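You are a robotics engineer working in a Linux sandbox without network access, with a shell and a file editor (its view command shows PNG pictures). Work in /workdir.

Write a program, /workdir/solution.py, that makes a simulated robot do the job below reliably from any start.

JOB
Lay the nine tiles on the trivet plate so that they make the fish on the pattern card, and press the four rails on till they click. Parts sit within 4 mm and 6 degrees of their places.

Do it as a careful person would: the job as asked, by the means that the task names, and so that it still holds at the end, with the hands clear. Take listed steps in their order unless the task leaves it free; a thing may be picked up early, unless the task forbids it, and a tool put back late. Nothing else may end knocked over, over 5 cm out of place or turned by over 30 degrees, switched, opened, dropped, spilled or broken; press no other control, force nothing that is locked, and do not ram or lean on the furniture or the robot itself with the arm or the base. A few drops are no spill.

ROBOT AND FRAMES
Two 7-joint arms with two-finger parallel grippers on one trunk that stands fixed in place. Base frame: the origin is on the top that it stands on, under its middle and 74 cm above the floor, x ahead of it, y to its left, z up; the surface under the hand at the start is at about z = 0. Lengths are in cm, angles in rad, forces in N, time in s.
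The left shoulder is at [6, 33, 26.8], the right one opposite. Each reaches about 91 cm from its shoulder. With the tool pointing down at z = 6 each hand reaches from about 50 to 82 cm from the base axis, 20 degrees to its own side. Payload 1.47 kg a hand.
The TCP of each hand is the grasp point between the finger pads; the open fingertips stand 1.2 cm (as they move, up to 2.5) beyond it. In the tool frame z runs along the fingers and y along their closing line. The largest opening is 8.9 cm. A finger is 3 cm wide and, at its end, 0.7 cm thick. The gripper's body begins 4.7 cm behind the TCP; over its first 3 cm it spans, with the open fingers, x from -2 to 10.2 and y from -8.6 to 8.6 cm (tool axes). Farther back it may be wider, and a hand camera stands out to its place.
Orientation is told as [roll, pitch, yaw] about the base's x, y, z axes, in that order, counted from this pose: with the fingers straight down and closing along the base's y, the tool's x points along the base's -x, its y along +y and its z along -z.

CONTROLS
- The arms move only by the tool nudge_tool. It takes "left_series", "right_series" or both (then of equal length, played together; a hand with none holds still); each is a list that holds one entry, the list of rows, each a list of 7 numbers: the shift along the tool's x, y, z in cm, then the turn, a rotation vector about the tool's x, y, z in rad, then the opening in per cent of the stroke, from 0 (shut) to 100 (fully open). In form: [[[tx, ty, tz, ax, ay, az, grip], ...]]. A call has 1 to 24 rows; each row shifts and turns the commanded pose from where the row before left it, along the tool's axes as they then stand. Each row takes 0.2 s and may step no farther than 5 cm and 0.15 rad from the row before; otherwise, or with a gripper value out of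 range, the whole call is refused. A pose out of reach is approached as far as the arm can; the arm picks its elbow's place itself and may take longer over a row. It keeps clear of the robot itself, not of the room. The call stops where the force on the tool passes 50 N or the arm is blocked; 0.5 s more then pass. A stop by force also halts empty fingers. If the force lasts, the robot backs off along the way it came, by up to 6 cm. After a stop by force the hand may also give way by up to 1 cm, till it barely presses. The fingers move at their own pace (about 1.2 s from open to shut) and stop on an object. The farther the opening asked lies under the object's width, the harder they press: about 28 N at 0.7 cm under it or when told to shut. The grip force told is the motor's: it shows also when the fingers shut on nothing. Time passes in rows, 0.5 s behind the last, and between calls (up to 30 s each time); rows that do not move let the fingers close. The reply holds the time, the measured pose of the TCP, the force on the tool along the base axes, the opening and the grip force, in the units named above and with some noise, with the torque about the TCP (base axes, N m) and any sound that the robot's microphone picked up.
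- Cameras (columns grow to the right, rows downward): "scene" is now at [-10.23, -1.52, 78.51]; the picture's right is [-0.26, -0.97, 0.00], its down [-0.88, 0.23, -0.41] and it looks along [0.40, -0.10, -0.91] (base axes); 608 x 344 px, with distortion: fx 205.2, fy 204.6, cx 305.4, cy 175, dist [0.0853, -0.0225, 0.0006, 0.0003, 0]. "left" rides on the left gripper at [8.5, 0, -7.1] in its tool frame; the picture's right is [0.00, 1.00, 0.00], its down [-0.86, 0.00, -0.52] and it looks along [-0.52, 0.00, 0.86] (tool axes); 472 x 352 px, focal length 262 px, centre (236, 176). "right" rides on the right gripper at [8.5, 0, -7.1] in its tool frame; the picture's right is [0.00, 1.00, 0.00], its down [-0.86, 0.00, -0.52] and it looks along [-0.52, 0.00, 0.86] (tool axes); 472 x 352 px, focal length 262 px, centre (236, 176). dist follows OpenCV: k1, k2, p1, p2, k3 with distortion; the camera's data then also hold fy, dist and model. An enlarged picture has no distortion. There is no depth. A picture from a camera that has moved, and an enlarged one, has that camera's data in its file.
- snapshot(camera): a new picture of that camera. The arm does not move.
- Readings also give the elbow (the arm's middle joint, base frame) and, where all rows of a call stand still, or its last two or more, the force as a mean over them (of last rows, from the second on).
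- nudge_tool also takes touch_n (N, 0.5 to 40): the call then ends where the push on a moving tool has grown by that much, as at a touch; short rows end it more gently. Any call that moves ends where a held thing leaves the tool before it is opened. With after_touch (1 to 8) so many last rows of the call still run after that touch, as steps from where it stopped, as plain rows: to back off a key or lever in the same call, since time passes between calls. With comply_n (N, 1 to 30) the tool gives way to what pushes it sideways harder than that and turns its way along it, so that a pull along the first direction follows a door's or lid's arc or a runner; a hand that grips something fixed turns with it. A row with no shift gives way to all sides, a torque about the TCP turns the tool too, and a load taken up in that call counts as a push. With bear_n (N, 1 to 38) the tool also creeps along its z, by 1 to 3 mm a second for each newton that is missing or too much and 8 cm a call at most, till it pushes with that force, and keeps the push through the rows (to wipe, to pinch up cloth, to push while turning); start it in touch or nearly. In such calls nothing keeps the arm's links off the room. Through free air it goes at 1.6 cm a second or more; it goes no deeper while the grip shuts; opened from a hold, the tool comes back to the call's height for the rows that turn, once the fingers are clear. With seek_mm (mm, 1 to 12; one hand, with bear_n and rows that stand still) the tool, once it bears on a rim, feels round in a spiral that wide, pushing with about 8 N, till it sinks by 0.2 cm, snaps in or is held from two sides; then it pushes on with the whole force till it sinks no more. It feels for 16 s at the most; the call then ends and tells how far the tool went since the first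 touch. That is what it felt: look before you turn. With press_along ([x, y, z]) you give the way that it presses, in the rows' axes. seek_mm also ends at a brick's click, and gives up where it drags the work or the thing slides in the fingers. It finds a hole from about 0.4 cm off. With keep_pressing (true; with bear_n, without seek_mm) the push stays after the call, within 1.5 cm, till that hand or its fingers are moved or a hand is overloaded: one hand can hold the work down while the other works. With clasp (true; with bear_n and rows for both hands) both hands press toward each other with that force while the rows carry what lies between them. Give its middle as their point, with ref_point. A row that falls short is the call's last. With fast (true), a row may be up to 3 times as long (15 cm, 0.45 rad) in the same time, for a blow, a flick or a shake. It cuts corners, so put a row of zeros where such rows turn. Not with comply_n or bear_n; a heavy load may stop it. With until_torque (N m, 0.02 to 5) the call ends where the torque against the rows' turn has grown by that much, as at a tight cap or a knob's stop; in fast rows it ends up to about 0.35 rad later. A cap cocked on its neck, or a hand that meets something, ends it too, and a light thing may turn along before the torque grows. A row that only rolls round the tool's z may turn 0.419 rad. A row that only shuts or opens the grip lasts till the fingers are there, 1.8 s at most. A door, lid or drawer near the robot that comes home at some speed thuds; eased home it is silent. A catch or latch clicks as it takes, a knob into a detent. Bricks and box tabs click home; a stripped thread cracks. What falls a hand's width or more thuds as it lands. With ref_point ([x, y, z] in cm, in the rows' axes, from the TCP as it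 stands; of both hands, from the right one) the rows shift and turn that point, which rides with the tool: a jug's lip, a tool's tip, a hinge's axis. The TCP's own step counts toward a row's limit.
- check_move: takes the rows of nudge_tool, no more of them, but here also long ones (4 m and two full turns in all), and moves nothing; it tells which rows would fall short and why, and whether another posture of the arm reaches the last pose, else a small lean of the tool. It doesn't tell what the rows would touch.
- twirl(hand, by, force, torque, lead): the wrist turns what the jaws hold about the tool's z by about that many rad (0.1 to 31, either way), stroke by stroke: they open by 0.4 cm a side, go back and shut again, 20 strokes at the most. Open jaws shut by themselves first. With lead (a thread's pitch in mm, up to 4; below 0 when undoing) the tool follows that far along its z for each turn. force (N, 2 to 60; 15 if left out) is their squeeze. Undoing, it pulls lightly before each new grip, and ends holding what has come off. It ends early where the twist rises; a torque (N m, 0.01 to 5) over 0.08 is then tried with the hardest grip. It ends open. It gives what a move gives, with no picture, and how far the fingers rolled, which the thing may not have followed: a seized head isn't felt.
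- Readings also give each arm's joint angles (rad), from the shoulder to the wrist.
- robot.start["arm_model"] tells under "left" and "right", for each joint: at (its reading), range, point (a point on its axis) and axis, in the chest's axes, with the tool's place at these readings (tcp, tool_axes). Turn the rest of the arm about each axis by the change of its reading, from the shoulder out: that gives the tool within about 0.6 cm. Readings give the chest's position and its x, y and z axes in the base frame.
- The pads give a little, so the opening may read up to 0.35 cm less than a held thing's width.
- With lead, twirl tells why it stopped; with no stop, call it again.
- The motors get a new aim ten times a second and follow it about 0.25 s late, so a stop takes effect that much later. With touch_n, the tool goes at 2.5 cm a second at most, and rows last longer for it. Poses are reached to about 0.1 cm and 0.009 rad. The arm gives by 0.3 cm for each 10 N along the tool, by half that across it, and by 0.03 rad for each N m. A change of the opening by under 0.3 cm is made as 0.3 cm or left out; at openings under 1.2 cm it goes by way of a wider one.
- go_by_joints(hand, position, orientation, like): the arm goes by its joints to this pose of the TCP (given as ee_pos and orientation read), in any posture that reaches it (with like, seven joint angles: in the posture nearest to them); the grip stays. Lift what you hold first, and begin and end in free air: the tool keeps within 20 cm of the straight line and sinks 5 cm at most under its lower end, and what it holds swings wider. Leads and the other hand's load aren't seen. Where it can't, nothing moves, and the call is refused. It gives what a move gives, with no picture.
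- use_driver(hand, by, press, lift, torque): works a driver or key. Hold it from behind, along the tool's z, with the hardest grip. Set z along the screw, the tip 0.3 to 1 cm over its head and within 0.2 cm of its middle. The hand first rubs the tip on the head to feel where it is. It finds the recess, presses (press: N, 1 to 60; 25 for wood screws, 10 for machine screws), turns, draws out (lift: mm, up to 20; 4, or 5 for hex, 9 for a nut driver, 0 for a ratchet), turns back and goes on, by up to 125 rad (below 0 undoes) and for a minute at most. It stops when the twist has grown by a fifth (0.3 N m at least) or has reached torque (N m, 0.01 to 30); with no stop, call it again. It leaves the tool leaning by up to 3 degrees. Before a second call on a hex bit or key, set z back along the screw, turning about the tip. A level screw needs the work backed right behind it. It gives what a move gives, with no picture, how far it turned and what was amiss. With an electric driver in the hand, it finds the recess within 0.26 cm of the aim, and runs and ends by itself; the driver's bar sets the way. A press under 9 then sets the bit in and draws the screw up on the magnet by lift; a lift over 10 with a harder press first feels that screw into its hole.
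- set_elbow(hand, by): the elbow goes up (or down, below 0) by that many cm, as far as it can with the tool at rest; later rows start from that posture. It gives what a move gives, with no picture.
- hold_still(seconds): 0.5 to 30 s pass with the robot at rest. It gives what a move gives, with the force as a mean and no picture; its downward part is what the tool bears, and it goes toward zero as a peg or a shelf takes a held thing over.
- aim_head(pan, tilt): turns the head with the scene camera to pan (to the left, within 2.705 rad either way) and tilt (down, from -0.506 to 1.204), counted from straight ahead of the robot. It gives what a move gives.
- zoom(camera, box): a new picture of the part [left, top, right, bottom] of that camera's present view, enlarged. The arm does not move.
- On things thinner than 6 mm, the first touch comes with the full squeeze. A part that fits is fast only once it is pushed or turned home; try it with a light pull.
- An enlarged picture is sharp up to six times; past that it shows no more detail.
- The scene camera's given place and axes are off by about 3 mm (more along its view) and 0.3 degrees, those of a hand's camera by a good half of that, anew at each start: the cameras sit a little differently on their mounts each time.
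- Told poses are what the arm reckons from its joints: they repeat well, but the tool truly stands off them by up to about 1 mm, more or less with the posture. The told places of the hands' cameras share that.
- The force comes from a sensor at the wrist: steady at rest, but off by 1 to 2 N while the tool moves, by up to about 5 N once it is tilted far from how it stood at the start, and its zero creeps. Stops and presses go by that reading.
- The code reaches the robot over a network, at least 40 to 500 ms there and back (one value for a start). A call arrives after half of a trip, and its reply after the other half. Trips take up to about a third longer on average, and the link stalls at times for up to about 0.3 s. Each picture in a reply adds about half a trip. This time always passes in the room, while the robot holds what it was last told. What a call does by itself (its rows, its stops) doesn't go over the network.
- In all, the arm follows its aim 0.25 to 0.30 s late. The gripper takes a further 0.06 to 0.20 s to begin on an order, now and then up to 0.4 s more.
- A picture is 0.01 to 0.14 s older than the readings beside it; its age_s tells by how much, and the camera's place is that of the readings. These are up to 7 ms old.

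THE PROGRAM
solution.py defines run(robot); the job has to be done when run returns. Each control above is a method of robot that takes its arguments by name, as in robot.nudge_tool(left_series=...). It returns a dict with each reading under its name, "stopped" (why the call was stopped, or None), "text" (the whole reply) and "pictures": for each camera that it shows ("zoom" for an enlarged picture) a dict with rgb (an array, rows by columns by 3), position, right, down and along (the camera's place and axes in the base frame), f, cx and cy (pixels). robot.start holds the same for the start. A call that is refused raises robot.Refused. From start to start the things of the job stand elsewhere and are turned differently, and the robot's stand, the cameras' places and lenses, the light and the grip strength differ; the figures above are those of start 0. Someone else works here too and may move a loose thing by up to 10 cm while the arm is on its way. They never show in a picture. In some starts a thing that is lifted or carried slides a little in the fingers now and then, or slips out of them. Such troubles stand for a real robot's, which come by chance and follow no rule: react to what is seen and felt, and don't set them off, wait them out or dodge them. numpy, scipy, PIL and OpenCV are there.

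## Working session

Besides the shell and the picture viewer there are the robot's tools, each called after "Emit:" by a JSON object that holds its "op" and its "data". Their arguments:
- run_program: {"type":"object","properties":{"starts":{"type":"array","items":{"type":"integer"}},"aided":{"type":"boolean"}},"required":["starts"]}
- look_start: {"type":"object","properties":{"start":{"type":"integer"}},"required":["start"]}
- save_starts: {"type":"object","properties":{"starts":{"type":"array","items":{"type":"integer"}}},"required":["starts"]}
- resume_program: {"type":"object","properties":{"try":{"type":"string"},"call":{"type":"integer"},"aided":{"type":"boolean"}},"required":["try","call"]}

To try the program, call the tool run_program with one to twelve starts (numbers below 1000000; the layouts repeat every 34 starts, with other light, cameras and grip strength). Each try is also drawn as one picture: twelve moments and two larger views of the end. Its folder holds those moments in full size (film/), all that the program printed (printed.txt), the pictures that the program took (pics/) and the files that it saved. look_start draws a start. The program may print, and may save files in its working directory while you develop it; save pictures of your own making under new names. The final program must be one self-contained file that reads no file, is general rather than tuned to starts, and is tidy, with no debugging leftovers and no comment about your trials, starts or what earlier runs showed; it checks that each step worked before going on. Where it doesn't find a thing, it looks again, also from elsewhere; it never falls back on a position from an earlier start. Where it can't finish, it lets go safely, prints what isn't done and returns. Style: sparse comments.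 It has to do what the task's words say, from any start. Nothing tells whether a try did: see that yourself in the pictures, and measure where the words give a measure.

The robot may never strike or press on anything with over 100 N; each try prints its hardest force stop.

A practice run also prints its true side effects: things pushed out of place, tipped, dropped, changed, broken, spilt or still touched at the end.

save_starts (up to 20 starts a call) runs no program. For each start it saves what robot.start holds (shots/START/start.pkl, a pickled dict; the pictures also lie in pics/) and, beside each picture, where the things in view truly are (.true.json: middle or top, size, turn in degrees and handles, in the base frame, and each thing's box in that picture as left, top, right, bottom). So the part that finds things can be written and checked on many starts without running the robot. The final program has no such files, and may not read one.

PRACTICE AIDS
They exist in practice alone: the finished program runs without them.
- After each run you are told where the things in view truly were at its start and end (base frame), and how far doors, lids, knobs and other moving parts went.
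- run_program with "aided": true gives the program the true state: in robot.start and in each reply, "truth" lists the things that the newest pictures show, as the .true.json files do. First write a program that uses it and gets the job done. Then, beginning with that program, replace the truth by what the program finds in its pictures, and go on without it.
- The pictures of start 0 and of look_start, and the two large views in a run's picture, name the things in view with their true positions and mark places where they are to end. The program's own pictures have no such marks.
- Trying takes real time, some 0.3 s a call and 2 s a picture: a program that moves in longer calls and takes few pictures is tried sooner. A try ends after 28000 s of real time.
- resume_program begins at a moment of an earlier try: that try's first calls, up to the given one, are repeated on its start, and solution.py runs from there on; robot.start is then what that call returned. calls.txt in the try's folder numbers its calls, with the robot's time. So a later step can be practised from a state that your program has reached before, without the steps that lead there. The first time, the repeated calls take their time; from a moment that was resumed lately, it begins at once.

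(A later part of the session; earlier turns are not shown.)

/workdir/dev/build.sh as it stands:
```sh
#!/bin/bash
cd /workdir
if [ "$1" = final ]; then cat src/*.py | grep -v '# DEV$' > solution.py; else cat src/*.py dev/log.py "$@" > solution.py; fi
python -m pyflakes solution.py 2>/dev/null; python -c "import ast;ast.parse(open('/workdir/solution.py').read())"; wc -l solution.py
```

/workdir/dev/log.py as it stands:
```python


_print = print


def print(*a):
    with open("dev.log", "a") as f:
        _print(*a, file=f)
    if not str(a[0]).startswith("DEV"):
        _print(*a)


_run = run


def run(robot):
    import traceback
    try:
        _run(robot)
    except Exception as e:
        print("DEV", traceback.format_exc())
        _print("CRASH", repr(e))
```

Emit:
{"op": "run_program", "data": {"starts": [131,145,97,111,123,125,129,132,137,140]}}

```text
start 131: the program ran to its end; ended at 1303 s after 672 calls; force stops 0; side effects: none; picture: runs/062_start131/film.png
truly, at the start (base frame, cm): trivet plate middle [39.7, -15.3, 1.0], turned 5.0 degrees; sgraffito tile middle [53.9, 2.1, 0.6], turned 80.0 degrees; sgraffito tile middle [39.5, 5.8, 0.6], turned -70.0 degrees; sgraffito tile middle [35.6, -52.0, 0.6], turned -68.0 degrees; sgraffito tile middle [12.7, -14.0, 0.6], turned 143.0 degrees; sgraffito tile middle [12.6, -23.7, 0.6], turned -95.0 degrees; sgraffito tile middle [26.9, -37.9, 0.6], turned 82.0 degrees; sgraffito tile middle [36.2, 15.1, 0.6], turned 113.0 degrees; sgraffito tile middle [13.0, 20.3, 0.6], turned -133.0 degrees; long rail middle [21.5, 4.2, 0.6], turned 16.0 degrees; short rail middle [51.7, 16.2, 0.6], turned -26.0 degrees; long rail middle [42.6, -52.7, 0.6], turned -93.0 degrees; short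 rail middle [48.5, -38.2, 0.6], turned 4.0 degrees; pattern card middle [62.6, -26.7, 13.3], turned -89.0 degrees
truly, at the end (base frame, cm): trivet plate middle [39.7, -15.3, 1.0], turned 5.0 degrees; sgraffito tile middle [34.5, -12.4, 1.5], turned 5.0 degrees; sgraffito tile middle [39.5, -12.2, 1.5], turned 5.0 degrees; sgraffito tile middle [44.5, -11.7, 1.5], turned 5.0 degrees; sgraffito tile middle [34.9, -17.4, 1.5], turned 5.0 degrees; sgraffito tile middle [39.9, -17.1, 1.5], turned 5.0 degrees; sgraffito tile middle [44.9, -16.7, 1.5], turned 5.0 degrees; sgraffito tile middle [35.3, -22.3, 1.5], turned 5.0 degrees; sgraffito tile middle [40.3, -22.1, 1.5], turned 5.0 degrees; sgraffito tile middle [45.3, -21.7, 1.5], turned 5.0 degrees; long rail middle [39.2, -8.3, 1.5], turned 5.0 degrees; short rail middle [48.6, -16.3, 1.5], turned -175.0 degrees; long rail middle [40.6, -25.8, 1.5], turned 4.0 degrees; short rail middle [31.1, -17.8, 1.5], turned 5.0 degrees
Setback: there is no room to push tile 6.
Setback: there is no room to push tile 6.
Setback: there is no room to push tile 6.
Setback: there is no room to push tile 6.
Setback: there is no room to push tile 6.
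Setback: there is no room to push tile 6.
Setback: there is no room to push tile 3.
Setback: there is no room to push tile 3.
Setback: there is no room to push tile 3.
Setback: there is no room to push tile 3.
Setback: there is no room to push tile 3.
Setback: there is no room to push tile 3.
Setback: there is no room to push tile 9.
Setback: there is no room to push tile 9.
Setback: there is no room to push tile 9.
Setback: there is no room to push tile 9.
Setback: there is no room to push tile 9.
Setback: there is no room to push tile 9.
Setback: a short rail is not where it was seen.
Setback: a short rail is not where it was seen.
Setback: a short rail is not where it was seen.
The fish is laid and the four rails are pressed on.

start 145: the program ran to its end; ended at 1539 s after 886 calls; force stops 0; side effects: none; picture: runs/062_start145/film.png
truly, at the start (base frame, cm): trivet plate middle [41.5, -15.1, 1.0], turned -53.0 degrees; sgraffito tile middle [42.4, -51.8, 0.6], turned 33.0 degrees; sgraffito tile middle [11.0, -4.9, 0.6], turned 177.0 degrees; sgraffito tile middle [25.1, -5.9, 0.6], turned -62.0 degrees; sgraffito tile middle [54.5, -40.9, 0.6], turned 174.0 degrees; sgraffito tile middle [21.4, -20.0, 0.6], turned -48.0 degrees; sgraffito tile middle [59.6, -21.5, 0.6], turned 11.0 degrees; sgraffito tile middle [33.5, -38.5, 0.6], turned -12.0 degrees; sgraffito tile middle [9.5, 7.6, 0.6], turned 112.0 degrees; sgraffito tile middle [22.7, -34.9, 0.6], turned 117.0 degrees; long rail middle [23.5, 7.4, 0.6], turned -46.0 degrees; short rail middle [27.6, 12.4, 0.6], turned -124.0 degrees; long rail middle [49.0, -34.7, 0.6], turned -126.0 degrees; short rail middle [63.7, -38.5, 0.6], turned 37.0 degrees; pattern card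 middle [63.1, -2.5, 13.3], turned -44.0 degrees
truly, at the end (base frame, cm): trivet plate middle [41.5, -15.0, 1.0], turned -53.0 degrees; sgraffito tile middle [41.1, -9.1, 1.5], turned -53.0 degrees; sgraffito tile middle [44.1, -13.0, 1.5], turned -53.0 degrees; sgraffito tile middle [47.1, -17.1, 1.5], turned -53.0 degrees; sgraffito tile middle [37.1, -12.1, 1.5], turned -53.0 degrees; sgraffito tile middle [40.1, -16.0, 1.5], turned -53.0 degrees; sgraffito tile middle [43.1, -20.1, 1.5], turned -53.0 degrees; sgraffito tile middle [33.1, -15.1, 1.5], turned -53.0 degrees; sgraffito tile middle [36.1, -19.1, 1.5], turned -53.0 degrees; sgraffito tile middle [39.1, -23.1, 1.5], turned -53.0 degrees; long rail middle [33.1, -21.4, 1.5], turned 127.0 degrees; short rail middle [34.8, -9.1, 1.5], turned -53.0 degrees; long rail middle [47.1, -10.9, 1.5], turned 127.0 degrees; short rail middle [45.3, -23.1, 1.5], turned 127.0 degrees
Setback: a long rail is not in the fingers.
The fish is laid and the four rails are pressed on.

start 97: the program ran to its end; ended at 1226 s after 602 calls; force stops 0; side effects: none; picture: runs/062_start97/film.png
truly, at the start (base frame, cm): trivet plate middle [39.7, -15.3, 1.0], turned 5.0 degrees; sgraffito tile middle [17.8, -45.8, 0.6], turned -3.0 degrees; sgraffito tile middle [53.9, 2.1, 0.6], turned 80.0 degrees; sgraffito tile middle [39.5, 5.8, 0.6], turned -70.0 degrees; sgraffito tile middle [35.6, -52.0, 0.6], turned -68.0 degrees; sgraffito tile middle [12.7, -14.0, 0.6], turned 143.0 degrees; sgraffito tile middle [12.6, -23.7, 0.6], turned -95.0 degrees; sgraffito tile middle [26.9, -37.9, 0.6], turned 82.0 degrees; sgraffito tile middle [36.2, 15.1, 0.6], turned 113.0 degrees; sgraffito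 tile middle [13.0, 20.3, 0.6], turned -133.0 degrees; long rail middle [21.5, 4.2, 0.6], turned 16.0 degrees; short rail middle [51.7, 16.2, 0.6], turned -26.0 degrees; long rail middle [42.6, -52.7, 0.6], turned -93.0 degrees; short rail middle [48.5, -38.2, 0.6], turned 4.0 degrees; pattern card middle [62.6, -26.7, 13.3], turned -89.0 degrees
truly, at the end (base frame, cm): trivet plate middle [39.7, -15.3, 1.0], turned 5.0 degrees; sgraffito tile middle [34.4, -12.5, 1.5], turned 5.0 degrees; sgraffito tile middle [39.4, -12.1, 1.5], turned 5.0 degrees; sgraffito tile middle [44.4, -11.6, 1.5], turned 5.0 degrees; sgraffito tile middle [34.9, -17.5, 1.5], turned 5.0 degrees; sgraffito tile middle [39.9, -17.1, 1.5], turned 5.0 degrees; sgraffito tile middle [44.9, -16.6, 1.5], turned 5.0 degrees; sgraffito tile middle [35.3, -22.5, 1.5], turned 5.0 degrees; sgraffito tile middle [40.3, -22.1, 1.5], turned 5.0 degrees; sgraffito tile middle [45.3, -21.6, 1.5], turned 5.0 degrees; long rail middle [39.2, -8.3, 1.5], turned 5.0 degrees; short rail middle [48.6, -16.3, 1.5], turned 5.0 degrees; long rail middle [40.6, -25.8, 1.5], turned 5.0 degrees; short rail middle [31.1, -17.8, 1.5], turned 5.0 degrees
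Setback: tile 5 is not in the fingers.
The fish is laid and the four rails are pressed on.

start 111: the program ran to its end; ended at 1287 s after 712 calls; force stops 0; side effects: none; picture: runs/062_start111/film.png
truly, at the start (base frame, cm): trivet plate middle [41.5, -15.1, 1.0], turned -53.0 degrees; sgraffito tile middle [42.4, -51.8, 0.6], turned 33.0 degrees; sgraffito tile middle [11.0, -4.9, 0.6], turned 177.0 degrees; sgraffito tile middle [25.1, -5.9, 0.6], turned -62.0 degrees; sgraffito tile middle [54.5, -40.9, 0.6], turned 174.0 degrees; sgraffito tile middle [21.4, -20.0, 0.6], turned -48.0 degrees; sgraffito tile middle [59.6, -21.5, 0.6], turned 11.0 degrees; sgraffito tile middle [33.5, -38.5, 0.6], turned -12.0 degrees; sgraffito tile middle [9.5, 7.6, 0.6], turned 112.0 degrees; sgraffito tile middle [22.7, -34.9, 0.6], turned 117.0 degrees; long rail middle [23.5, 7.4, 0.6], turned -46.0 degrees; short rail middle [27.6, 12.4, 0.6], turned -124.0 degrees; long rail middle [49.0, -34.7, 0.6], turned -126.0 degrees; short rail middle [63.7, -38.5, 0.6], turned 37.0 degrees; pattern card middle [63.1, -2.5, 13.3], turned -44.0 degrees
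truly, at the end (base frame, cm): trivet plate middle [41.5, -15.1, 1.0], turned -53.0 degrees; sgraffito tile middle [40.9, -9.1, 1.5], turned -53.0 degrees; sgraffito tile middle [44.0, -13.1, 1.5], turned -53.0 degrees; sgraffito tile middle [47.0, -17.1, 1.5], turned -53.0 degrees; sgraffito tile middle [36.9, -12.1, 1.5], turned -53.0 degrees; sgraffito tile middle [40.0, -16.1, 1.5], turned -53.0 degrees; sgraffito tile middle [43.0, -20.1, 1.5], turned -53.0 degrees; sgraffito tile middle [33.1, -15.2, 1.5], turned -53.0 degrees; sgraffito tile middle [36.1, -19.2, 1.5], turned -53.0 degrees; sgraffito tile middle [39.1, -23.2, 1.5], turned -53.0 degrees; long rail middle [33.1, -21.4, 1.5], turned -53.0 degrees; short rail middle [34.8, -9.2, 1.5], turned 127.0 degrees; long rail middle [47.1, -10.9, 1.5], turned -53.0 degrees; short rail middle [45.4, -23.1, 1.5], turned -53.0 degrees
Setback: tile 2 is not where it was seen.
The fish is laid and the four rails are pressed on.

start 123: the program ran to its end; ended at 1641 s after 866 calls; force stops 0; side effects: none; picture: runs/062_start123/film.png
truly, at the start (base frame, cm): trivet plate middle [36.5, -20.2, 1.0], turned -98.0 degrees; sgraffito tile middle [14.2, -3.9, 0.6], turned 101.0 degrees; sgraffito tile middle [16.3, -16.1, 0.6], turned 166.0 degrees; sgraffito tile middle [28.7, -53.5, 0.6], turned 147.0 degrees; sgraffito tile middle [32.6, 17.0, 0.6], turned 85.0 degrees; sgraffito tile middle [16.9, -24.7, 0.6], turned 23.0 degrees; sgraffito tile middle [28.0, -37.6, 0.6], turned -120.0 degrees; sgraffito tile middle [30.1, 3.8, 0.6], turned -124.0 degrees; sgraffito tile middle [15.0, 14.1, 0.6], turned 176.0 degrees; long rail middle [40.0, 20.6, 0.6], turned -96.0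 degrees; short rail middle [47.2, 8.3, 0.6], turned -10.0 degrees; long rail middle [40.6, -44.7, 0.6], turned -95.0 degrees; short rail middle [46.6, -49.0, 0.6], turned 3.0 degrees; pattern card middle [65.0, -23.8, 13.3], turned -89.0 degrees
truly, at the end (base frame, cm): trivet plate middle [36.5, -20.2, 1.0], turned -98.0 degrees; sgraffito tile middle [40.5, -15.5, 1.5], turned -98.0 degrees; sgraffito tile middle [39.8, -20.5, 1.5], turned -98.0 degrees; sgraffito tile middle [39.0, -25.5, 1.5], turned -100.0 degrees; sgraffito tile middle [35.6, -14.9, 1.5], turned -98.0 degrees; sgraffito tile middle [34.9, -19.9, 1.5], turned -98.0 degrees; sgraffito tile middle [33.9, -24.9, 1.5], turned -98.0 degrees; sgraffito tile middle [30.6, -14.2, 1.5], turned -98.0 degrees; sgraffito tile middle [29.5, -19.2, 1.5], turned -98.0 degrees; sgraffito tile middle [29.0, -24.2, 1.5], turned -98.0 degrees; long rail middle [26.0, -18.7, 1.5], turned -98.0 degrees; short rail middle [35.9, -11.2, 1.5], turned -98.0 degrees; long rail middle [43.3, -21.1, 1.5], turned -98.0 degrees; short rail middle [33.4, -28.6, 1.5], turned 82.0 degrees
Setback: a short rail is not in the fingers.
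The fish is laid and the four rails are pressed on.

start 125: the program ran to its end; ended at 1709 s after 980 calls; force stops 0; side effects: none; picture: runs/062_start125/film.png
truly, at the start (base frame, cm): trivet plate middle [36.2, -13.9, 1.0], turned -89.0 degrees; sgraffito tile middle [31.1, -31.0, 0.6], turned -161.0 degrees; sgraffito tile middle [32.0, 7.4, 0.6], turned 49.0 degrees; sgraffito tile middle [31.5, 31.1, 0.6], turned -3.0 degrees; sgraffito tile middle [10.6, -19.0, 0.6], turned 39.0 degrees; sgraffito tile middle [14.4, -4.3, 0.6], turned 83.0 degrees; sgraffito tile middle [43.3, -31.4, 0.6], turned -76.0 degrees; sgraffito tile middle [31.2, -42.1, 0.6], turned 138.0 degrees; sgraffito tile middle [17.9, 15.4, 0.6], turned 50.0 degrees; sgraffito tile middle [22.1, 0.9, 0.6], turned -171.0 degrees; long rail middle [41.3, 9.4, 0.6], turned -89.0 degrees; short rail middle [46.2, 14.2, 0.6], turned 4.0 degrees; long rail middle [18.5, -41.7, 0.6], turned -82.0 degrees; short rail middle [60.7, -41.0, 0.6], turned -61.0 degrees; pattern card middle [65.3, -9.8, 13.3], turned -90.0 degrees
truly, at the end (base frame, cm): trivet plate middle [36.2, -13.9, 1.0], turned -89.0 degrees; sgraffito tile middle [39.4, -8.8, 1.5], turned -88.0 degrees; sgraffito tile middle [39.5, -13.9, 1.5], turned -89.0 degrees; sgraffito tile middle [39.6, -18.9, 1.5], turned -89.0 degrees; sgraffito tile middle [34.4, -8.8, 1.5], turned -89.0 degrees; sgraffito tile middle [34.5, -13.8, 1.5], turned -89.0 degrees; sgraffito tile middle [34.6, -18.9, 1.5], turned -89.0 degrees; sgraffito tile middle [29.4, -9.0, 1.5], turned -89.0 degrees; sgraffito tile middle [29.5, -14.1, 1.5], turned -89.0 degrees; sgraffito tile middle [29.6, -19.1, 1.5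], turned -89.0 degrees; long rail middle [43.2, -13.8, 1.5], turned -89.0 degrees; short rail middle [34.2, -5.2, 1.5], turned 91.0 degrees; long rail middle [25.7, -14.2, 1.5], turned -89.0 degrees; short rail middle [34.6, -22.7, 1.5], turned 91.0 degrees
Setback: tile 4 is not in the fingers.
Setback: tile 3 is not in the fingers.
Setback: a short rail is not in the fingers.
Setback: a long rail is not in the fingers.
Setback: the fingers did not get down round a long rail.
Setback: a long rail is not where it was seen.
Setback: a long rail is not in the fingers.
Setback: a long rail is not in the fingers.
The fish is laid and the four rails are pressed on.

start 129: the program ran to its end; ended at 1529 s after 860 calls; force stops 0; side effects: none; picture: runs/062_start129/film.png
truly, at the start (base frame, cm): trivet plate middle [30.9, -16.1, 1.0], turned -110.0 degrees; sgraffito tile middle [23.2, -44.1, 0.6], turned -81.0 degrees; sgraffito tile middle [27.2, 3.2, 0.6], turned -75.0 degrees; sgraffito tile middle [48.0, 13.4, 0.6], turned -69.0 degrees; sgraffito tile middle [27.3, -52.3, 0.6], turned -35.0 degrees; sgraffito tile middle [15.5, 1.9, 0.6], turned 84.0 degrees; sgraffito tile middle [8.6, -6.4, 0.6], turned 163.0 degrees; sgraffito tile middle [5.8, -45.3, 0.6], turned -80.0 degrees; sgraffito tile middle [29.8, 12.8, 0.6], turned 106.0 degrees; sgraffito tile middle [12.7, 12.2, 0.6], turned 63.0 degrees; long rail middle [24.2, 23.5, 0.6], turned -2.0 degrees; short rail middle [40.0, 3.2, 0.6], turned -71.0 degrees; long rail middle [35.3, -41.7, 0.6], turned -95.0 degrees; short rail middle [43.0, -44.1, 0.6], turned 0.0 degrees; pattern card middle [60.5, -14.4, 13.3], turned -88.0 degrees
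truly, at the end (base frame, cm): trivet plate middle [30.9, -16.0, 1.0], turned -110.0 degrees; sgraffito tile middle [35.6, -12.3, 1.5], turned -110.0 degrees; sgraffito tile middle [33.9, -17.0, 1.5], turned -110.0 degrees; sgraffito tile middle [32.2, -21.7, 1.5], turned -110.0 degrees; sgraffito tile middle [30.9, -10.6, 1.5], turned -110.0 degrees; sgraffito tile middle [29.2, -15.3, 1.5], turned -110.0 degrees; sgraffito tile middle [27.5, -20.0, 1.5], turned -110.0 degrees; sgraffito tile middle [26.2, -8.9, 1.5], turned -110.0 degrees; sgraffito tile middle [24.5, -13.6, 1.5], turned -110.0 degrees; sgraffito tile middle [22.8, -18.3, 1.5], turned -110.0 degrees; long rail middle [21.0, -12.4, 1.5], turned 70.0 degrees; short rail middle [32.2, -7.2, 1.5], turned -110.0 degrees; long rail middle [37.4, -18.4, 1.5], turned 70.0 degrees; short rail middle [26.2, -23.6, 1.5], turned -110.0 degrees
Setback: a short rail is not in the fingers.
Setback: a long rail is not in the fingers.
The fish is laid and the four rails are pressed on.

start 132: the program ran to its end; ended at 1192 s after 583 calls; force stops 0; side effects: none; picture: runs/062_start132/film.png
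truly, at the start (base frame, cm): trivet plate middle [32.0, -21.3, 1.0], turned -171.0 degrees; sgraffito tile middle [25.2, -53.8, 0.6], turned -30.0 degrees; sgraffito tile middle [41.2, -3.6, 0.6], turned -105.0 degrees; sgraffito tile middle [10.1, -15.1, 0.6], turned -2.0 degrees; sgraffito tile middle [41.4, -41.2, 0.6], turned 149.0 degrees; sgraffito tile middle [30.0, 23.8, 0.6], turned 61.0 degrees; sgraffito tile middle [30.2, -40.9, 0.6], turned 101.0 degrees; sgraffito tile middle [15.8, -24.4, 0.6], turned -84.0 degrees; sgraffito tile middle [51.3, 7.2, 0.6], turned 70.0 degrees; sgraffito tile middle [27.4, 8.0, 0.6], turned 150.0 degrees; long rail middle [43.0, 20.6, 0.6], turned -132.0 degrees; short rail middle [16.0, 0.5, 0.6], turned -180.0 degrees; short rail middle [43.9, -54.8, 0.6], turned 33.0 degrees; pattern card middle [64.6, -20.5, 13.3], turned -93.0 degrees
truly, at the end (base frame, cm): trivet plate middle [32.0, -21.3, 1.0], turned -171.0 degrees; sgraffito tile middle [37.4, -23.8, 1.5], turned -171.0 degrees; sgraffito tile middle [32.5, -24.5, 1.5], turned -171.0 degrees; sgraffito tile middle [27.5, -25.3, 1.5], turned -171.0 degrees; sgraffito tile middle [36.7, -18.8, 1.5], turned -171.0 degrees; sgraffito tile middle [31.7, -19.6, 1.5], turned -171.0 degrees; sgraffito tile middle [26.7, -20.3, 1.5], turned -171.0 degrees; sgraffito tile middle [35.9, -13.9, 1.5], turned -171.0 degrees; sgraffito tile middle [31.0, -14.6, 1.5], turned -171.0 degrees; sgraffito tile middle [26.0, -15.4, 1.5], turned -171.0 degrees; long rail middle [30.3, -10.9, 1.5], turned -171.0 degrees; short rail middle [40.3, -18.2, 1.5], turned -171.0 degrees; long rail middle [33.1, -28.1, 1.5], turned 9.0 degrees; short rail middle [23.1, -20.9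, 1.5], turned -171.0 degrees
Setback: a short rail is not in the fingers.
The fish is laid and the four rails are pressed on.

start 137: the program ran to its end; ended at 1178 s after 616 calls; force stops 1, the hardest at 50 N; side effects: none; picture: runs/062_start137/film.png
truly, at the start (base frame, cm): trivet plate middle [42.3, 13.6, 1.0], turned -133.0 degrees; sgraffito tile middle [20.2, 24.9, 0.6], turned 56.0 degrees; sgraffito tile middle [55.7, 28.3, 0.6], turned -160.0 degrees; sgraffito tile middle [62.2, 54.4, 0.6], turned 97.0 degrees; sgraffito tile middle [13.6, -0.8, 0.6], turned -6.0 degrees; sgraffito tile middle [47.1, 36.4, 0.6], turned 147.0 degrees; sgraffito tile middle [9.8, 21.8, 0.6], turned 1.0 degrees; sgraffito tile middle [32.4, -17.1, 0.6], turned -172.0 degrees; sgraffito tile middle [37.2, 40.6, 0.6], turned 39.0 degrees; sgraffito tile middle [46.7, 49.0, 0.6], turned -40.0 degrees; long rail middle [68.1, 49.9, 0.6], turned -132.0 degrees; short rail middle [72.1, 37.9, 0.6], turned 4.0 degrees; long rail middle [24.9, -5.3, 0.6], turned 53.0 degrees; short rail middle [33.6, -5.4, 0.6], turned -39.0 degrees; pattern card middle [60.4, -2.2, 13.3], turned -137.0 degrees
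truly, at the end (base frame, cm): trivet plate middle [42.3, 13.6, 1.0], turned -133.0 degrees; sgraffito tile middle [48.2, 15.1, 1.5], turned -133.0 degrees; sgraffito tile middle [44.8, 11.4, 1.5], turned -133.0 degrees; sgraffito tile middle [41.3, 7.7, 1.5], turned -133.0 degrees; sgraffito tile middle [44.5, 18.5, 1.5], turned -133.0 degrees; sgraffito tile middle [41.1, 14.8, 1.5], turned -133.0 degrees; sgraffito tile middle [37.7, 11.2, 1.5], turned -133.0 degrees; sgraffito tile middle [40.9, 21.9, 1.5], turned -133.0 degrees; sgraffito tile middle [37.5, 18.2, 1.5], turned -133.0 degrees; sgraffito tile middle [34.0, 14.6, 1.5], turned -133.0 degrees; long rail middle [34.6, 20.8, 1.5], turned -133.0 degrees; short rail middle [47.0, 21.2, 1.5], turned 47.0 degrees; long rail middle [47.4, 8.9, 1.5], turned 47.0 degrees; short rail middle [35.0, 8.5, 1.5], turned 47.0 degrees
Setback: the fingers did not get down round tile 6.
The fish is laid and the four rails are pressed on.

start 140: the program ran to its end; ended at 1074 s after 628 calls; force stops 1, the hardest at 50 N; side effects: none; picture: runs/062_start140/film.png
truly, at the start (base frame, cm): trivet plate middle [33.7, 3.8, 1.0], turned -107.0 degrees; sgraffito tile middle [12.1, -0.5, 0.6], turned -41.0 degrees; sgraffito tile middle [3.4, 19.5, 0.6], turned 147.0 degrees; sgraffito tile middle [22.1, 25.1, 0.6], turned 93.0 degrees; sgraffito tile middle [30.4, -21.2, 0.6], turned -113.0 degrees; sgraffito tile middle [14.1, 17.6, 0.6], turned 43.0 degrees; sgraffito tile middle [19.0, -16.0, 0.6], turned 88.0 degrees; sgraffito tile middle [27.1, -29.7, 0.6], turned 151.0 degrees; sgraffito tile middle [36.5, 24.9, 0.6], turned 163.0 degrees; sgraffito tile middle [23.7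, 39.7, 0.6], turned -109.0 degrees; long rail middle [37.3, 46.6, 0.6], turned -42.0 degrees; short rail middle [51.3, 30.7, 0.6], turned 115.0 degrees; long rail middle [36.5, -21.9, 0.6], turned -91.0 degrees; short rail middle [42.5, -25.8, 0.6], turned -172.0 degrees; pattern card middle [61.1, 3.0, 13.3], turned -89.0 degrees
truly, at the end (base frame, cm): trivet plate middle [33.7, 3.8, 1.0], turned -107.0 degrees; sgraffito tile middle [38.2, 7.6, 1.5], turned -107.0 degrees; sgraffito tile middle [36.7, 2.9, 1.5], turned -107.0 degrees; sgraffito tile middle [35.3, -1.9, 1.5], turned -107.0 degrees; sgraffito tile middle [33.4, 9.1, 1.5], turned -107.0 degrees; sgraffito tile middle [31.9, 4.3, 1.5], turned -107.0 degrees; sgraffito tile middle [30.5, -0.5, 1.5], turned -107.0 degrees; sgraffito tile middle [28.7, 10.6, 1.5], turned -107.0 degrees; sgraffito tile middle [27.2, 5.8, 1.5], turned -107.0 degrees; sgraffito tile middle [25.7, 1.0, 1.5], turned -107.0 degrees; long rail middle [23.6, 6.9, 1.5], turned -107.0 degrees; short rail middle [34.5, 12.7, 1.5], turned 73.0 degrees; long rail middle [40.3, 1.8, 1.5], turned -107.0 degrees; short rail middle [29.4, -4.0, 1.5], turned -107.0 degrees
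Setback: tile 3 is not in the fingers.
Setback: tile 3 is not in the fingers.
Setback: a short rail is not in the fingers.
The fish is laid and the four rails are pressed on.
```

```bash
cd /workdir; grep -h -B5 -A1 "DEV STOPPED" runs/062_start*/dev.log | cut -c1-260; echo ---131; grep -n -E "MISPLACE|ROLL|CLASP|TURNED|TIPPING|SWEEP|SETBACK a|found|STAGING|DRAG|plan a|refind" runs/062_start131/dev.log | cut -c1-200 | tail -48; grep -h "DEV plate" runs/062_start*/dev.log | awk '{gsub(/[\[\]]/," "); if ($3>3||$3<-3||$4>3||$4<-3) print}' | head -20
```

```text
DEV press 8 -0.01 -0.04 [-1.6, -2.4, 8.8] None
DEV press 16 -0.01 -0.04 [-2.3, -4.6, 15.9] None
DEV press 24 -0.01 -0.04 [-0.7, -2.9, 22.2] None
DEV press 30 -0.01 -0.04 [0.1, -0.6, 27.1] None
DEV press 30 -0.01 -0.04 [-0.9, -2.6, 29.2] None
DEV STOPPED nudge_tool 918.5 stopped in row 3 (right hand): the force on the tool passed its limit at 50 N (the readings are from after the stop); th ['run', 'run', 'work', 'press_rail', 'bear', 'nudge']
DEV plate [ 0.3 -0.5 -0. ] [0. 0.] 44 0.03
--
DEV press 8 0.0 -0.02 [-0.5, -1.9, 8.4] None
DEV press 16 0.0 -0.02 [-1.5, -4.2, 16.5] None
DEV press 24 0.0 -0.03 [-1.4, -2.5, 22.1] None
DEV press 30 0.0 -0.03 [-1.1, -2.0, 28.8] None
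DEV press 30 0.0 -0.03 [-1.5, -2.9, 28.9] None
DEV STOPPED nudge_tool 871.2 stopped in row 3 (right hand): the force on the tool passed its limit at 50 N (the readings are from after the stop); th ['run', 'run', 'work', 'press_rail', 'bear', 'nudge']
DEV plate [-0.1 -0.1  0. ] [0. 0.] 44 0.01
---131
173:DEV DRAG a short rail [-1.7 21.9] right 0.9 [ 0.  0. -1.]
175:DEV SETBACK a short rail is not where it was seen 636.1 
176:DEV SWEEP [8.75       0.         1.57079633] left 3.1 4.5
178:DEV found a short rail [ 50.9 -16.1   1.2] [0. 0.] 
182:DEV ROLL True -> False 2.5 
183:DEV plan a short rail [ 50.9 -16.1   1.2] None t 677.6
184:DEV DRAG a short rail [0.  5.5] right 1.0 [ 0.  0. -1.]
185:DEV refind [ 0.4  -0.02  0.  ] 0.01 [-0.  0.]
186:DEV ROLL True -> False 3.3 
187:DEV plan a short rail [ 51.3 -10.6   1.2] None t 706.6
188:DEV STAGING [42.  15.   0.1] right 10.7 0.3 0.5 [-6.7  0.   2. ]
189:DEV DRAG a short rail [0.  5.5] left 0.6 [ 0.  0. -1.]
190:DEV refind [-0.29 -0.43  0.  ] 0.02 [0. 0.]
191:DEV ROLL True -> False 3.4 
192:DEV plan a short rail [51.  -5.5  1.2] None t 738.3
193:DEV STAGING [42.  15.   0.1] left 3.2 3.0 0.0 [-5.5  0.   1.6]
194:DEV refind [ 0.03 -0.22  0.  ] 0.02 [0. 0.]
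196:DEV plan a short rail [42.  15.   1.2] ('right', 5.3, 1.5, 0) t 766.0
197:DEV refind [0.07 0.1  0.  ] 0.0 [0. 0.]
215:DEV MISPLACE flip 11 838.9
216:DEV plan a long rail [21.8  4.3  1.2] ('left', 1.2, 4.6, 0) t 838.9
217:DEV refind [-0.43 -0.08  0.  ] 0.0 [0. 0.]
221:DEV TURNED
222:DEV found a long rail [ 41.  -28.1   2.2] [0. 0.] ON EDGE
226:DEV ROLL True -> True 2.5 ON EDGE
227:DEV plan a long rail [ 41.  -28.1   2.2] None t 885.2
228:DEV STAGING [36.   9.   0.9] right 1.0 4.3 0.0 [0.  0.  1.6]
229:DEV refind [-0.03 -0.1  -0.11] 0.0 [0. 0.]
231:DEV TIPPING away True
232:DEV plan a long rail [37.3  7.9  1.2] ('right', 1.1, 5.5, 0) t 911.2
233:DEV refind [-0.18  0.04  0.  ] 0.01 [0. 0.]
247:DEV CLASP None [array([-0.68, -0.07,  0.1 ]), array([ 0.71, -0.  , -0.02])] [array([ 6. , -0.3, -0.2]), array([-9. , -1. ,  2.8])]
248:DEV CLASP None [array([-0.59, -0.1 ,  1.91]), array([0.79, 0.12, 1.67])] [array([ 6.7, -0.2, -0.3]), array([-7.6, -0.1,  0. ])]
249:DEV CLASP None [array([-0.57,  2.44,  1.96]), array([0.79, 2.66, 1.59])] [array([ 6.5, -0.1,  0.1]), array([-7.2, -0.4, -0.4])]
250:DEV CLASP None [array([-0.58,  2.4 ,  1.42]), array([0.78, 2.68, 1.21])] [array([ 6.6,  0. , -0.3]), array([-8.2,  0.5,  1.4])]
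253:DEV plan a long rail [ 39.4 -10.8   3.3] None t 1025.3
254:DEV STAGING [33.   6.   0.9] left 1.5 3.5 0.0 [0.  0.  1.6]
255:DEV refind [-0.07 -0.13  0.1 ] 0.01 [-0.7 -0. ]
272:DEV plan a long rail [33.   6.   1.2] ('right', 1.2, 4.9, 0) t 1102.8
273:DEV refind [0.18 0.03 0.  ] 0.01 [0. 0.]
277:DEV TURNED
278:DEV SWEEP [ 0.   -8.75  0.  ] left 9.6 7.5
280:DEV found a long rail [ 41.4 -30.9   1.2] [0. 0.] 
284:DEV ROLL True -> False 5.3 
285:DEV plan a long rail [ 41.4 -30.9   1.2] ('right', 1.1, 4.2, 0) t 1178.1
286:DEV refind [-0.03 -0.02  0.  ] 0.0 [0. 0.]
305:DEV plan a long rail [ 42.8 -52.9   1.2] ('right', 1.2, 4.4, 0) t 1249.0
306:DEV refind [-0.01  0.3   0.  ] 0.0 [0. 0.]
DEV plate   3.3 -0.4 -0.3   63. 43.  0 -0.01
```

```bash
cd /workdir; dev/build.sh final; python dev/unused.py; grep -c DEV solution.py; grep -n -i -E "trial|start [0-9]|debug|open\(|\.json|pickle|truth|aided" solution.py; awk 'length>140' solution.py | wc -l; cp solution.py tmp/final_d.py; rm -rf tmp/src_g; cp -r src tmp/src_g; diff tmp/final_c.py solution.py; grep -n "#" solution.py
```

```text
2263 solution.py
once: []
undefined: set()
max line 140
0
0
1018a1019,1025
>     def clasp(self, force, way, count):
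>         """Both hands press toward each other with a force, at rest and then while they shift together in so many rows."""
>         series = {hand + "_series": [[[0, 0, 0, 0, 0, 0, self.grip[hand]]] * 3
>                                      + [[*map(float, way @ self.pose(hand)[1] / count), 0, 0, 0, self.grip[hand]]] * count]
>                   for hand in HANDS}
>         return self.call("nudge_tool", **series, bear_n=force, clasp=True)["stopped"]
> 
1094a1102,1104
>     def corners(self):
>         return self.centre + np.vstack([at_height(self.half * SQUARE, z) for z in (0, -self.thickness)]) @ self.axes.T
> 
1218a1229,1254
>     def end_holds(self, hand, part, outward, way):
>         """Ways to set a corner of the shut fingers beside a rail's end, as (cost, postures on the way, p, R)."""
>         arm, found = self.room.arms[hand], []
>         corner = part.centre + (part.half[0] + 0.6) * outward - THICKNESS / 2 * UP
>         for turn, lean in itertools.product((0, np.pi), (0.05, 0.2, 0.4)[:2 + part.rail]):
>             R = Rotation.from_rotvec(lean * np.cross(UP, outward)).as_matrix() @ tool_axes(np.arctan2(outward[1], outward[0]) + turn)
>             p = corner - R @ (-FINGER_HALF * np.sign(R[:, 0] @ outward), 0, tip_length(0))
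>             for q in arm.postures(p, R):
>                 track, reached = arm.inverse(np.tile(q, (3, 1)), p + np.array([HOVER * UP, 0 * UP, way]), R, 8)
>                 margin = self.margins(hand, track, 0).min()
>                 if reached.all() and margin > 0.3:
>                     found.append((arm.strain(track).max() + 2 * max(3 - margin, 0) + 2 * lean, track, p, R))
>         return found
> 
>     def clasp(self, part, way):
>         """For each hand (hover, p, R), so that the two can take a rail between them and shift it; or None."""
>         found = []
>         for outward in (part.axes[:, 0], -part.axes[:, 0]):
>             lefts, rights = self.end_holds("left", part, outward, way), self.end_holds("right", part, -outward, way)
>             for cost, track, p, R in lefts if rights else ():
>                 tracks = np.vstack([right[1] for right in rights])
>                 gaps = np.min([self.room.clearance("right", tracks, 0, {"left": q})[1] for q in track], axis=0)
>                 found += [(cost + right[0] + 2 * max(4 - gap, 0), {"left": (track[0], p, R), "right": (right[1][0], *right[2:])})
>                           for right, gap in zip(rights, gaps.reshape(-1, 3).min(1)) if gap > 1]
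>         return min(found, key=lambda option: option[0])[1] if found else None
> 
1587a1624,1626
>         uncovered = view.open.copy()
>         for part in self.laid():
>             view.hide(part.corners())
1594a1634
>         view.open = uncovered
1609,1610c1649
<                 askew = not fit or abs(np.sin(relative(self.plate, part.pose)[2] - part.seat[2])) > 0.028
<                 measure = askew if part.face_down else not part.clicked and shows_bare(view, self.plate, part.seat)
---
>                 measure = not part.clicked and shows_bare(view, self.plate, part.seat)
1729c1768
<         if (plan is None or plan.margin < 0.7 or misses > 2) and self.drag(part):
---
>         if (plan is None or plan.margin < 0.7 or misses > 2) and self.drag(part, plan is None):
1770,1771c1809,1810
<     def way_out(self, part):
<         """The short straight shift that gives a part the most room, or None."""
---
>     def way_out(self, part, ways):
>         """The one of the straight shifts that gives a part the most room, or None. The first one is no shift."""
1773d1811
<         ways = np.array([length * unit(a) for length in (0, 2, 3.5, 5.5) for a in np.arange(16) * np.pi / 8])
1783c1821
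<     def drag(self, part):
---
>     def drag(self, part, stuck):
1786,1787c1824,1827
<         way = None if part.on_edge else self.way_out(part)
<         plan = way is not None and bench.planner.drag(part, way)
---
>         way = self.way_out(part, np.array([length * unit(a) for length in (0, 2, 3.5, 5.5) for a in np.arange(16) * np.pi / 8]))
>         if way is None and stuck and part.rail is not None:
>             way = self.way_out(part, np.outer((0, -16, 16, -22, 22), part.axes[:2, 0]))
>         plan = way is not None and not part.on_edge and bench.planner.drag(part, way)
2045c2085
<         for force in (8, 16, 24, 30, 36):
---
>         for force in (8, 16, 24, 30, 30):
2052c2092
<         self.brought = (part.rail, part.seat, True) if part.face_down else None
---
>         self.brought = None
2055,2056c2095,2096
<     def pry_rail(self, part):
<         """Wipes a short rail up and off its pins with a corner of the shut fingers; a long one would jam on the way."""
---
>     def lift_rail(self, part):
>         """Clasps a rail by its ends with both hands, lifts it off its pins and leaves it lying on the tiles."""
2058,2067c2098,2101
<         outward = np.r_[turn2(bench.plate[2]) @ part.seat[:2] / PIN_LINE, 0]
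<         corner = np.r_[bench.plate[:2], PLATE_TOP - 0.1] + (PLATE_HALF + 0.5) * outward
<         upright = tool_axes(np.arctan2(outward[1], outward[0]) + np.array([0, np.pi]))
<         leaning = Rotation.from_rotvec(0.2 * np.cross(UP, outward)).as_matrix() @ upright
< 
<         def tool(R, rise):
<             return corner + rise * UP - R @ (-FINGER_HALF * np.sign(R[:, 0] @ outward), 0, tip_length(0)), R
< 
<         hand = bench.reach([tool(R, 4.5) for R in leaning], 0.7, 0.0, drop=4.5)
<         if hand is None:
---
>         inward = np.r_[turn2(bench.plate[2]) @ part.seat[:2] / -PIN_LINE, 0]
>         lift, aside = 1.8 * UP, 2.6 * inward
>         holds = bench.planner.clasp(part, lift + aside)
>         if holds is None:
2069c2103,2107
<         R = rig.pose(hand)[1]
---
>         bench.use(None)
>         for hand, (hover, _, _) in holds.items():
>             bench.working.add(hand)
>             rig.set_opening(hand, 0)
>             rig.travel(hand, hover)
2071,2077c2109,2122
<         rig.glide(hand, [tool(R, 1.6)])
<         if not rig.feel(hand, -1.6 * UP):
<             force = 6 + np.clip(rig.state[hand + "_contact_force"] @ outward, -3, 3)
<             rig.bear(hand, force, 5 * [[0] * 7], -outward)
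<             rig.bear(hand, force, rig.rows(hand, [(rig.pose(hand)[0] + 2.2 * UP, R)], 0.15), -outward)
<         rig.shift(hand, 0.5 * outward)
<         rig.shift(hand, 3 * UP)
---
>         for hand, (_, p, R) in holds.items():
>             rig.glide(hand, [(p + 1.2 * UP, R)])
>             if rig.feel(hand, -1.2 * UP):
>                 raise Setback(f"the fingers did not get down beside {part.name}")
>         for way, count in ((0 * UP, 5), (lift, 12), (aside, 8), (-0.5 * UP, 4)):
>             stopped = rig.clasp(7, way, count)
>             if stopped:
>                 break
>         for hand, (_, p, _) in holds.items():
>             rig.shift(hand, 0.6 * np.sign((p - part.centre) @ part.axes[:, 0]) * part.axes[:, 0], 0.3)
>         for hand in HANDS:
>             bench.rise(hand)
>         part.seat = None
>         part.centre = part.centre + aside + THICKNESS * UP
2152c2197
<             yield ("clear", part.name, len(bench.laid())), 10, self.fetch, (part,)
---
>             yield ("clear", part.name, len(bench.laid())), 24, self.fetch, (part,)
2161,2164c2206,2209
<             if part is not None and part.face_down and kind == 0:
<                 yield ("pry", number), 12, self.pry_rail, (part,)
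<             elif part is not None and not part.face_down and not part.clicked:
<                 yield ("press", number), 6, self.press_rail, (part,)
---
>             if part is not None and part.face_down:
>                 yield ("lift", number), 6, self.lift_rail, (part,)
>             elif part is not None and not part.clicked:
>                 yield ("press", number), 9, self.press_rail, (part,)
2169c2214
<                 yield ("set", number), 16, self.set_rail, (part,)
---
>                 yield ("set", number), 30, self.set_rail, (part,)
21:# Balls over the links: which frame, along the link, along the joint's axis, radius.
1886:        # A rail gets on edge by rolling off the plate, so the face that was on top looks away from the plate.
```

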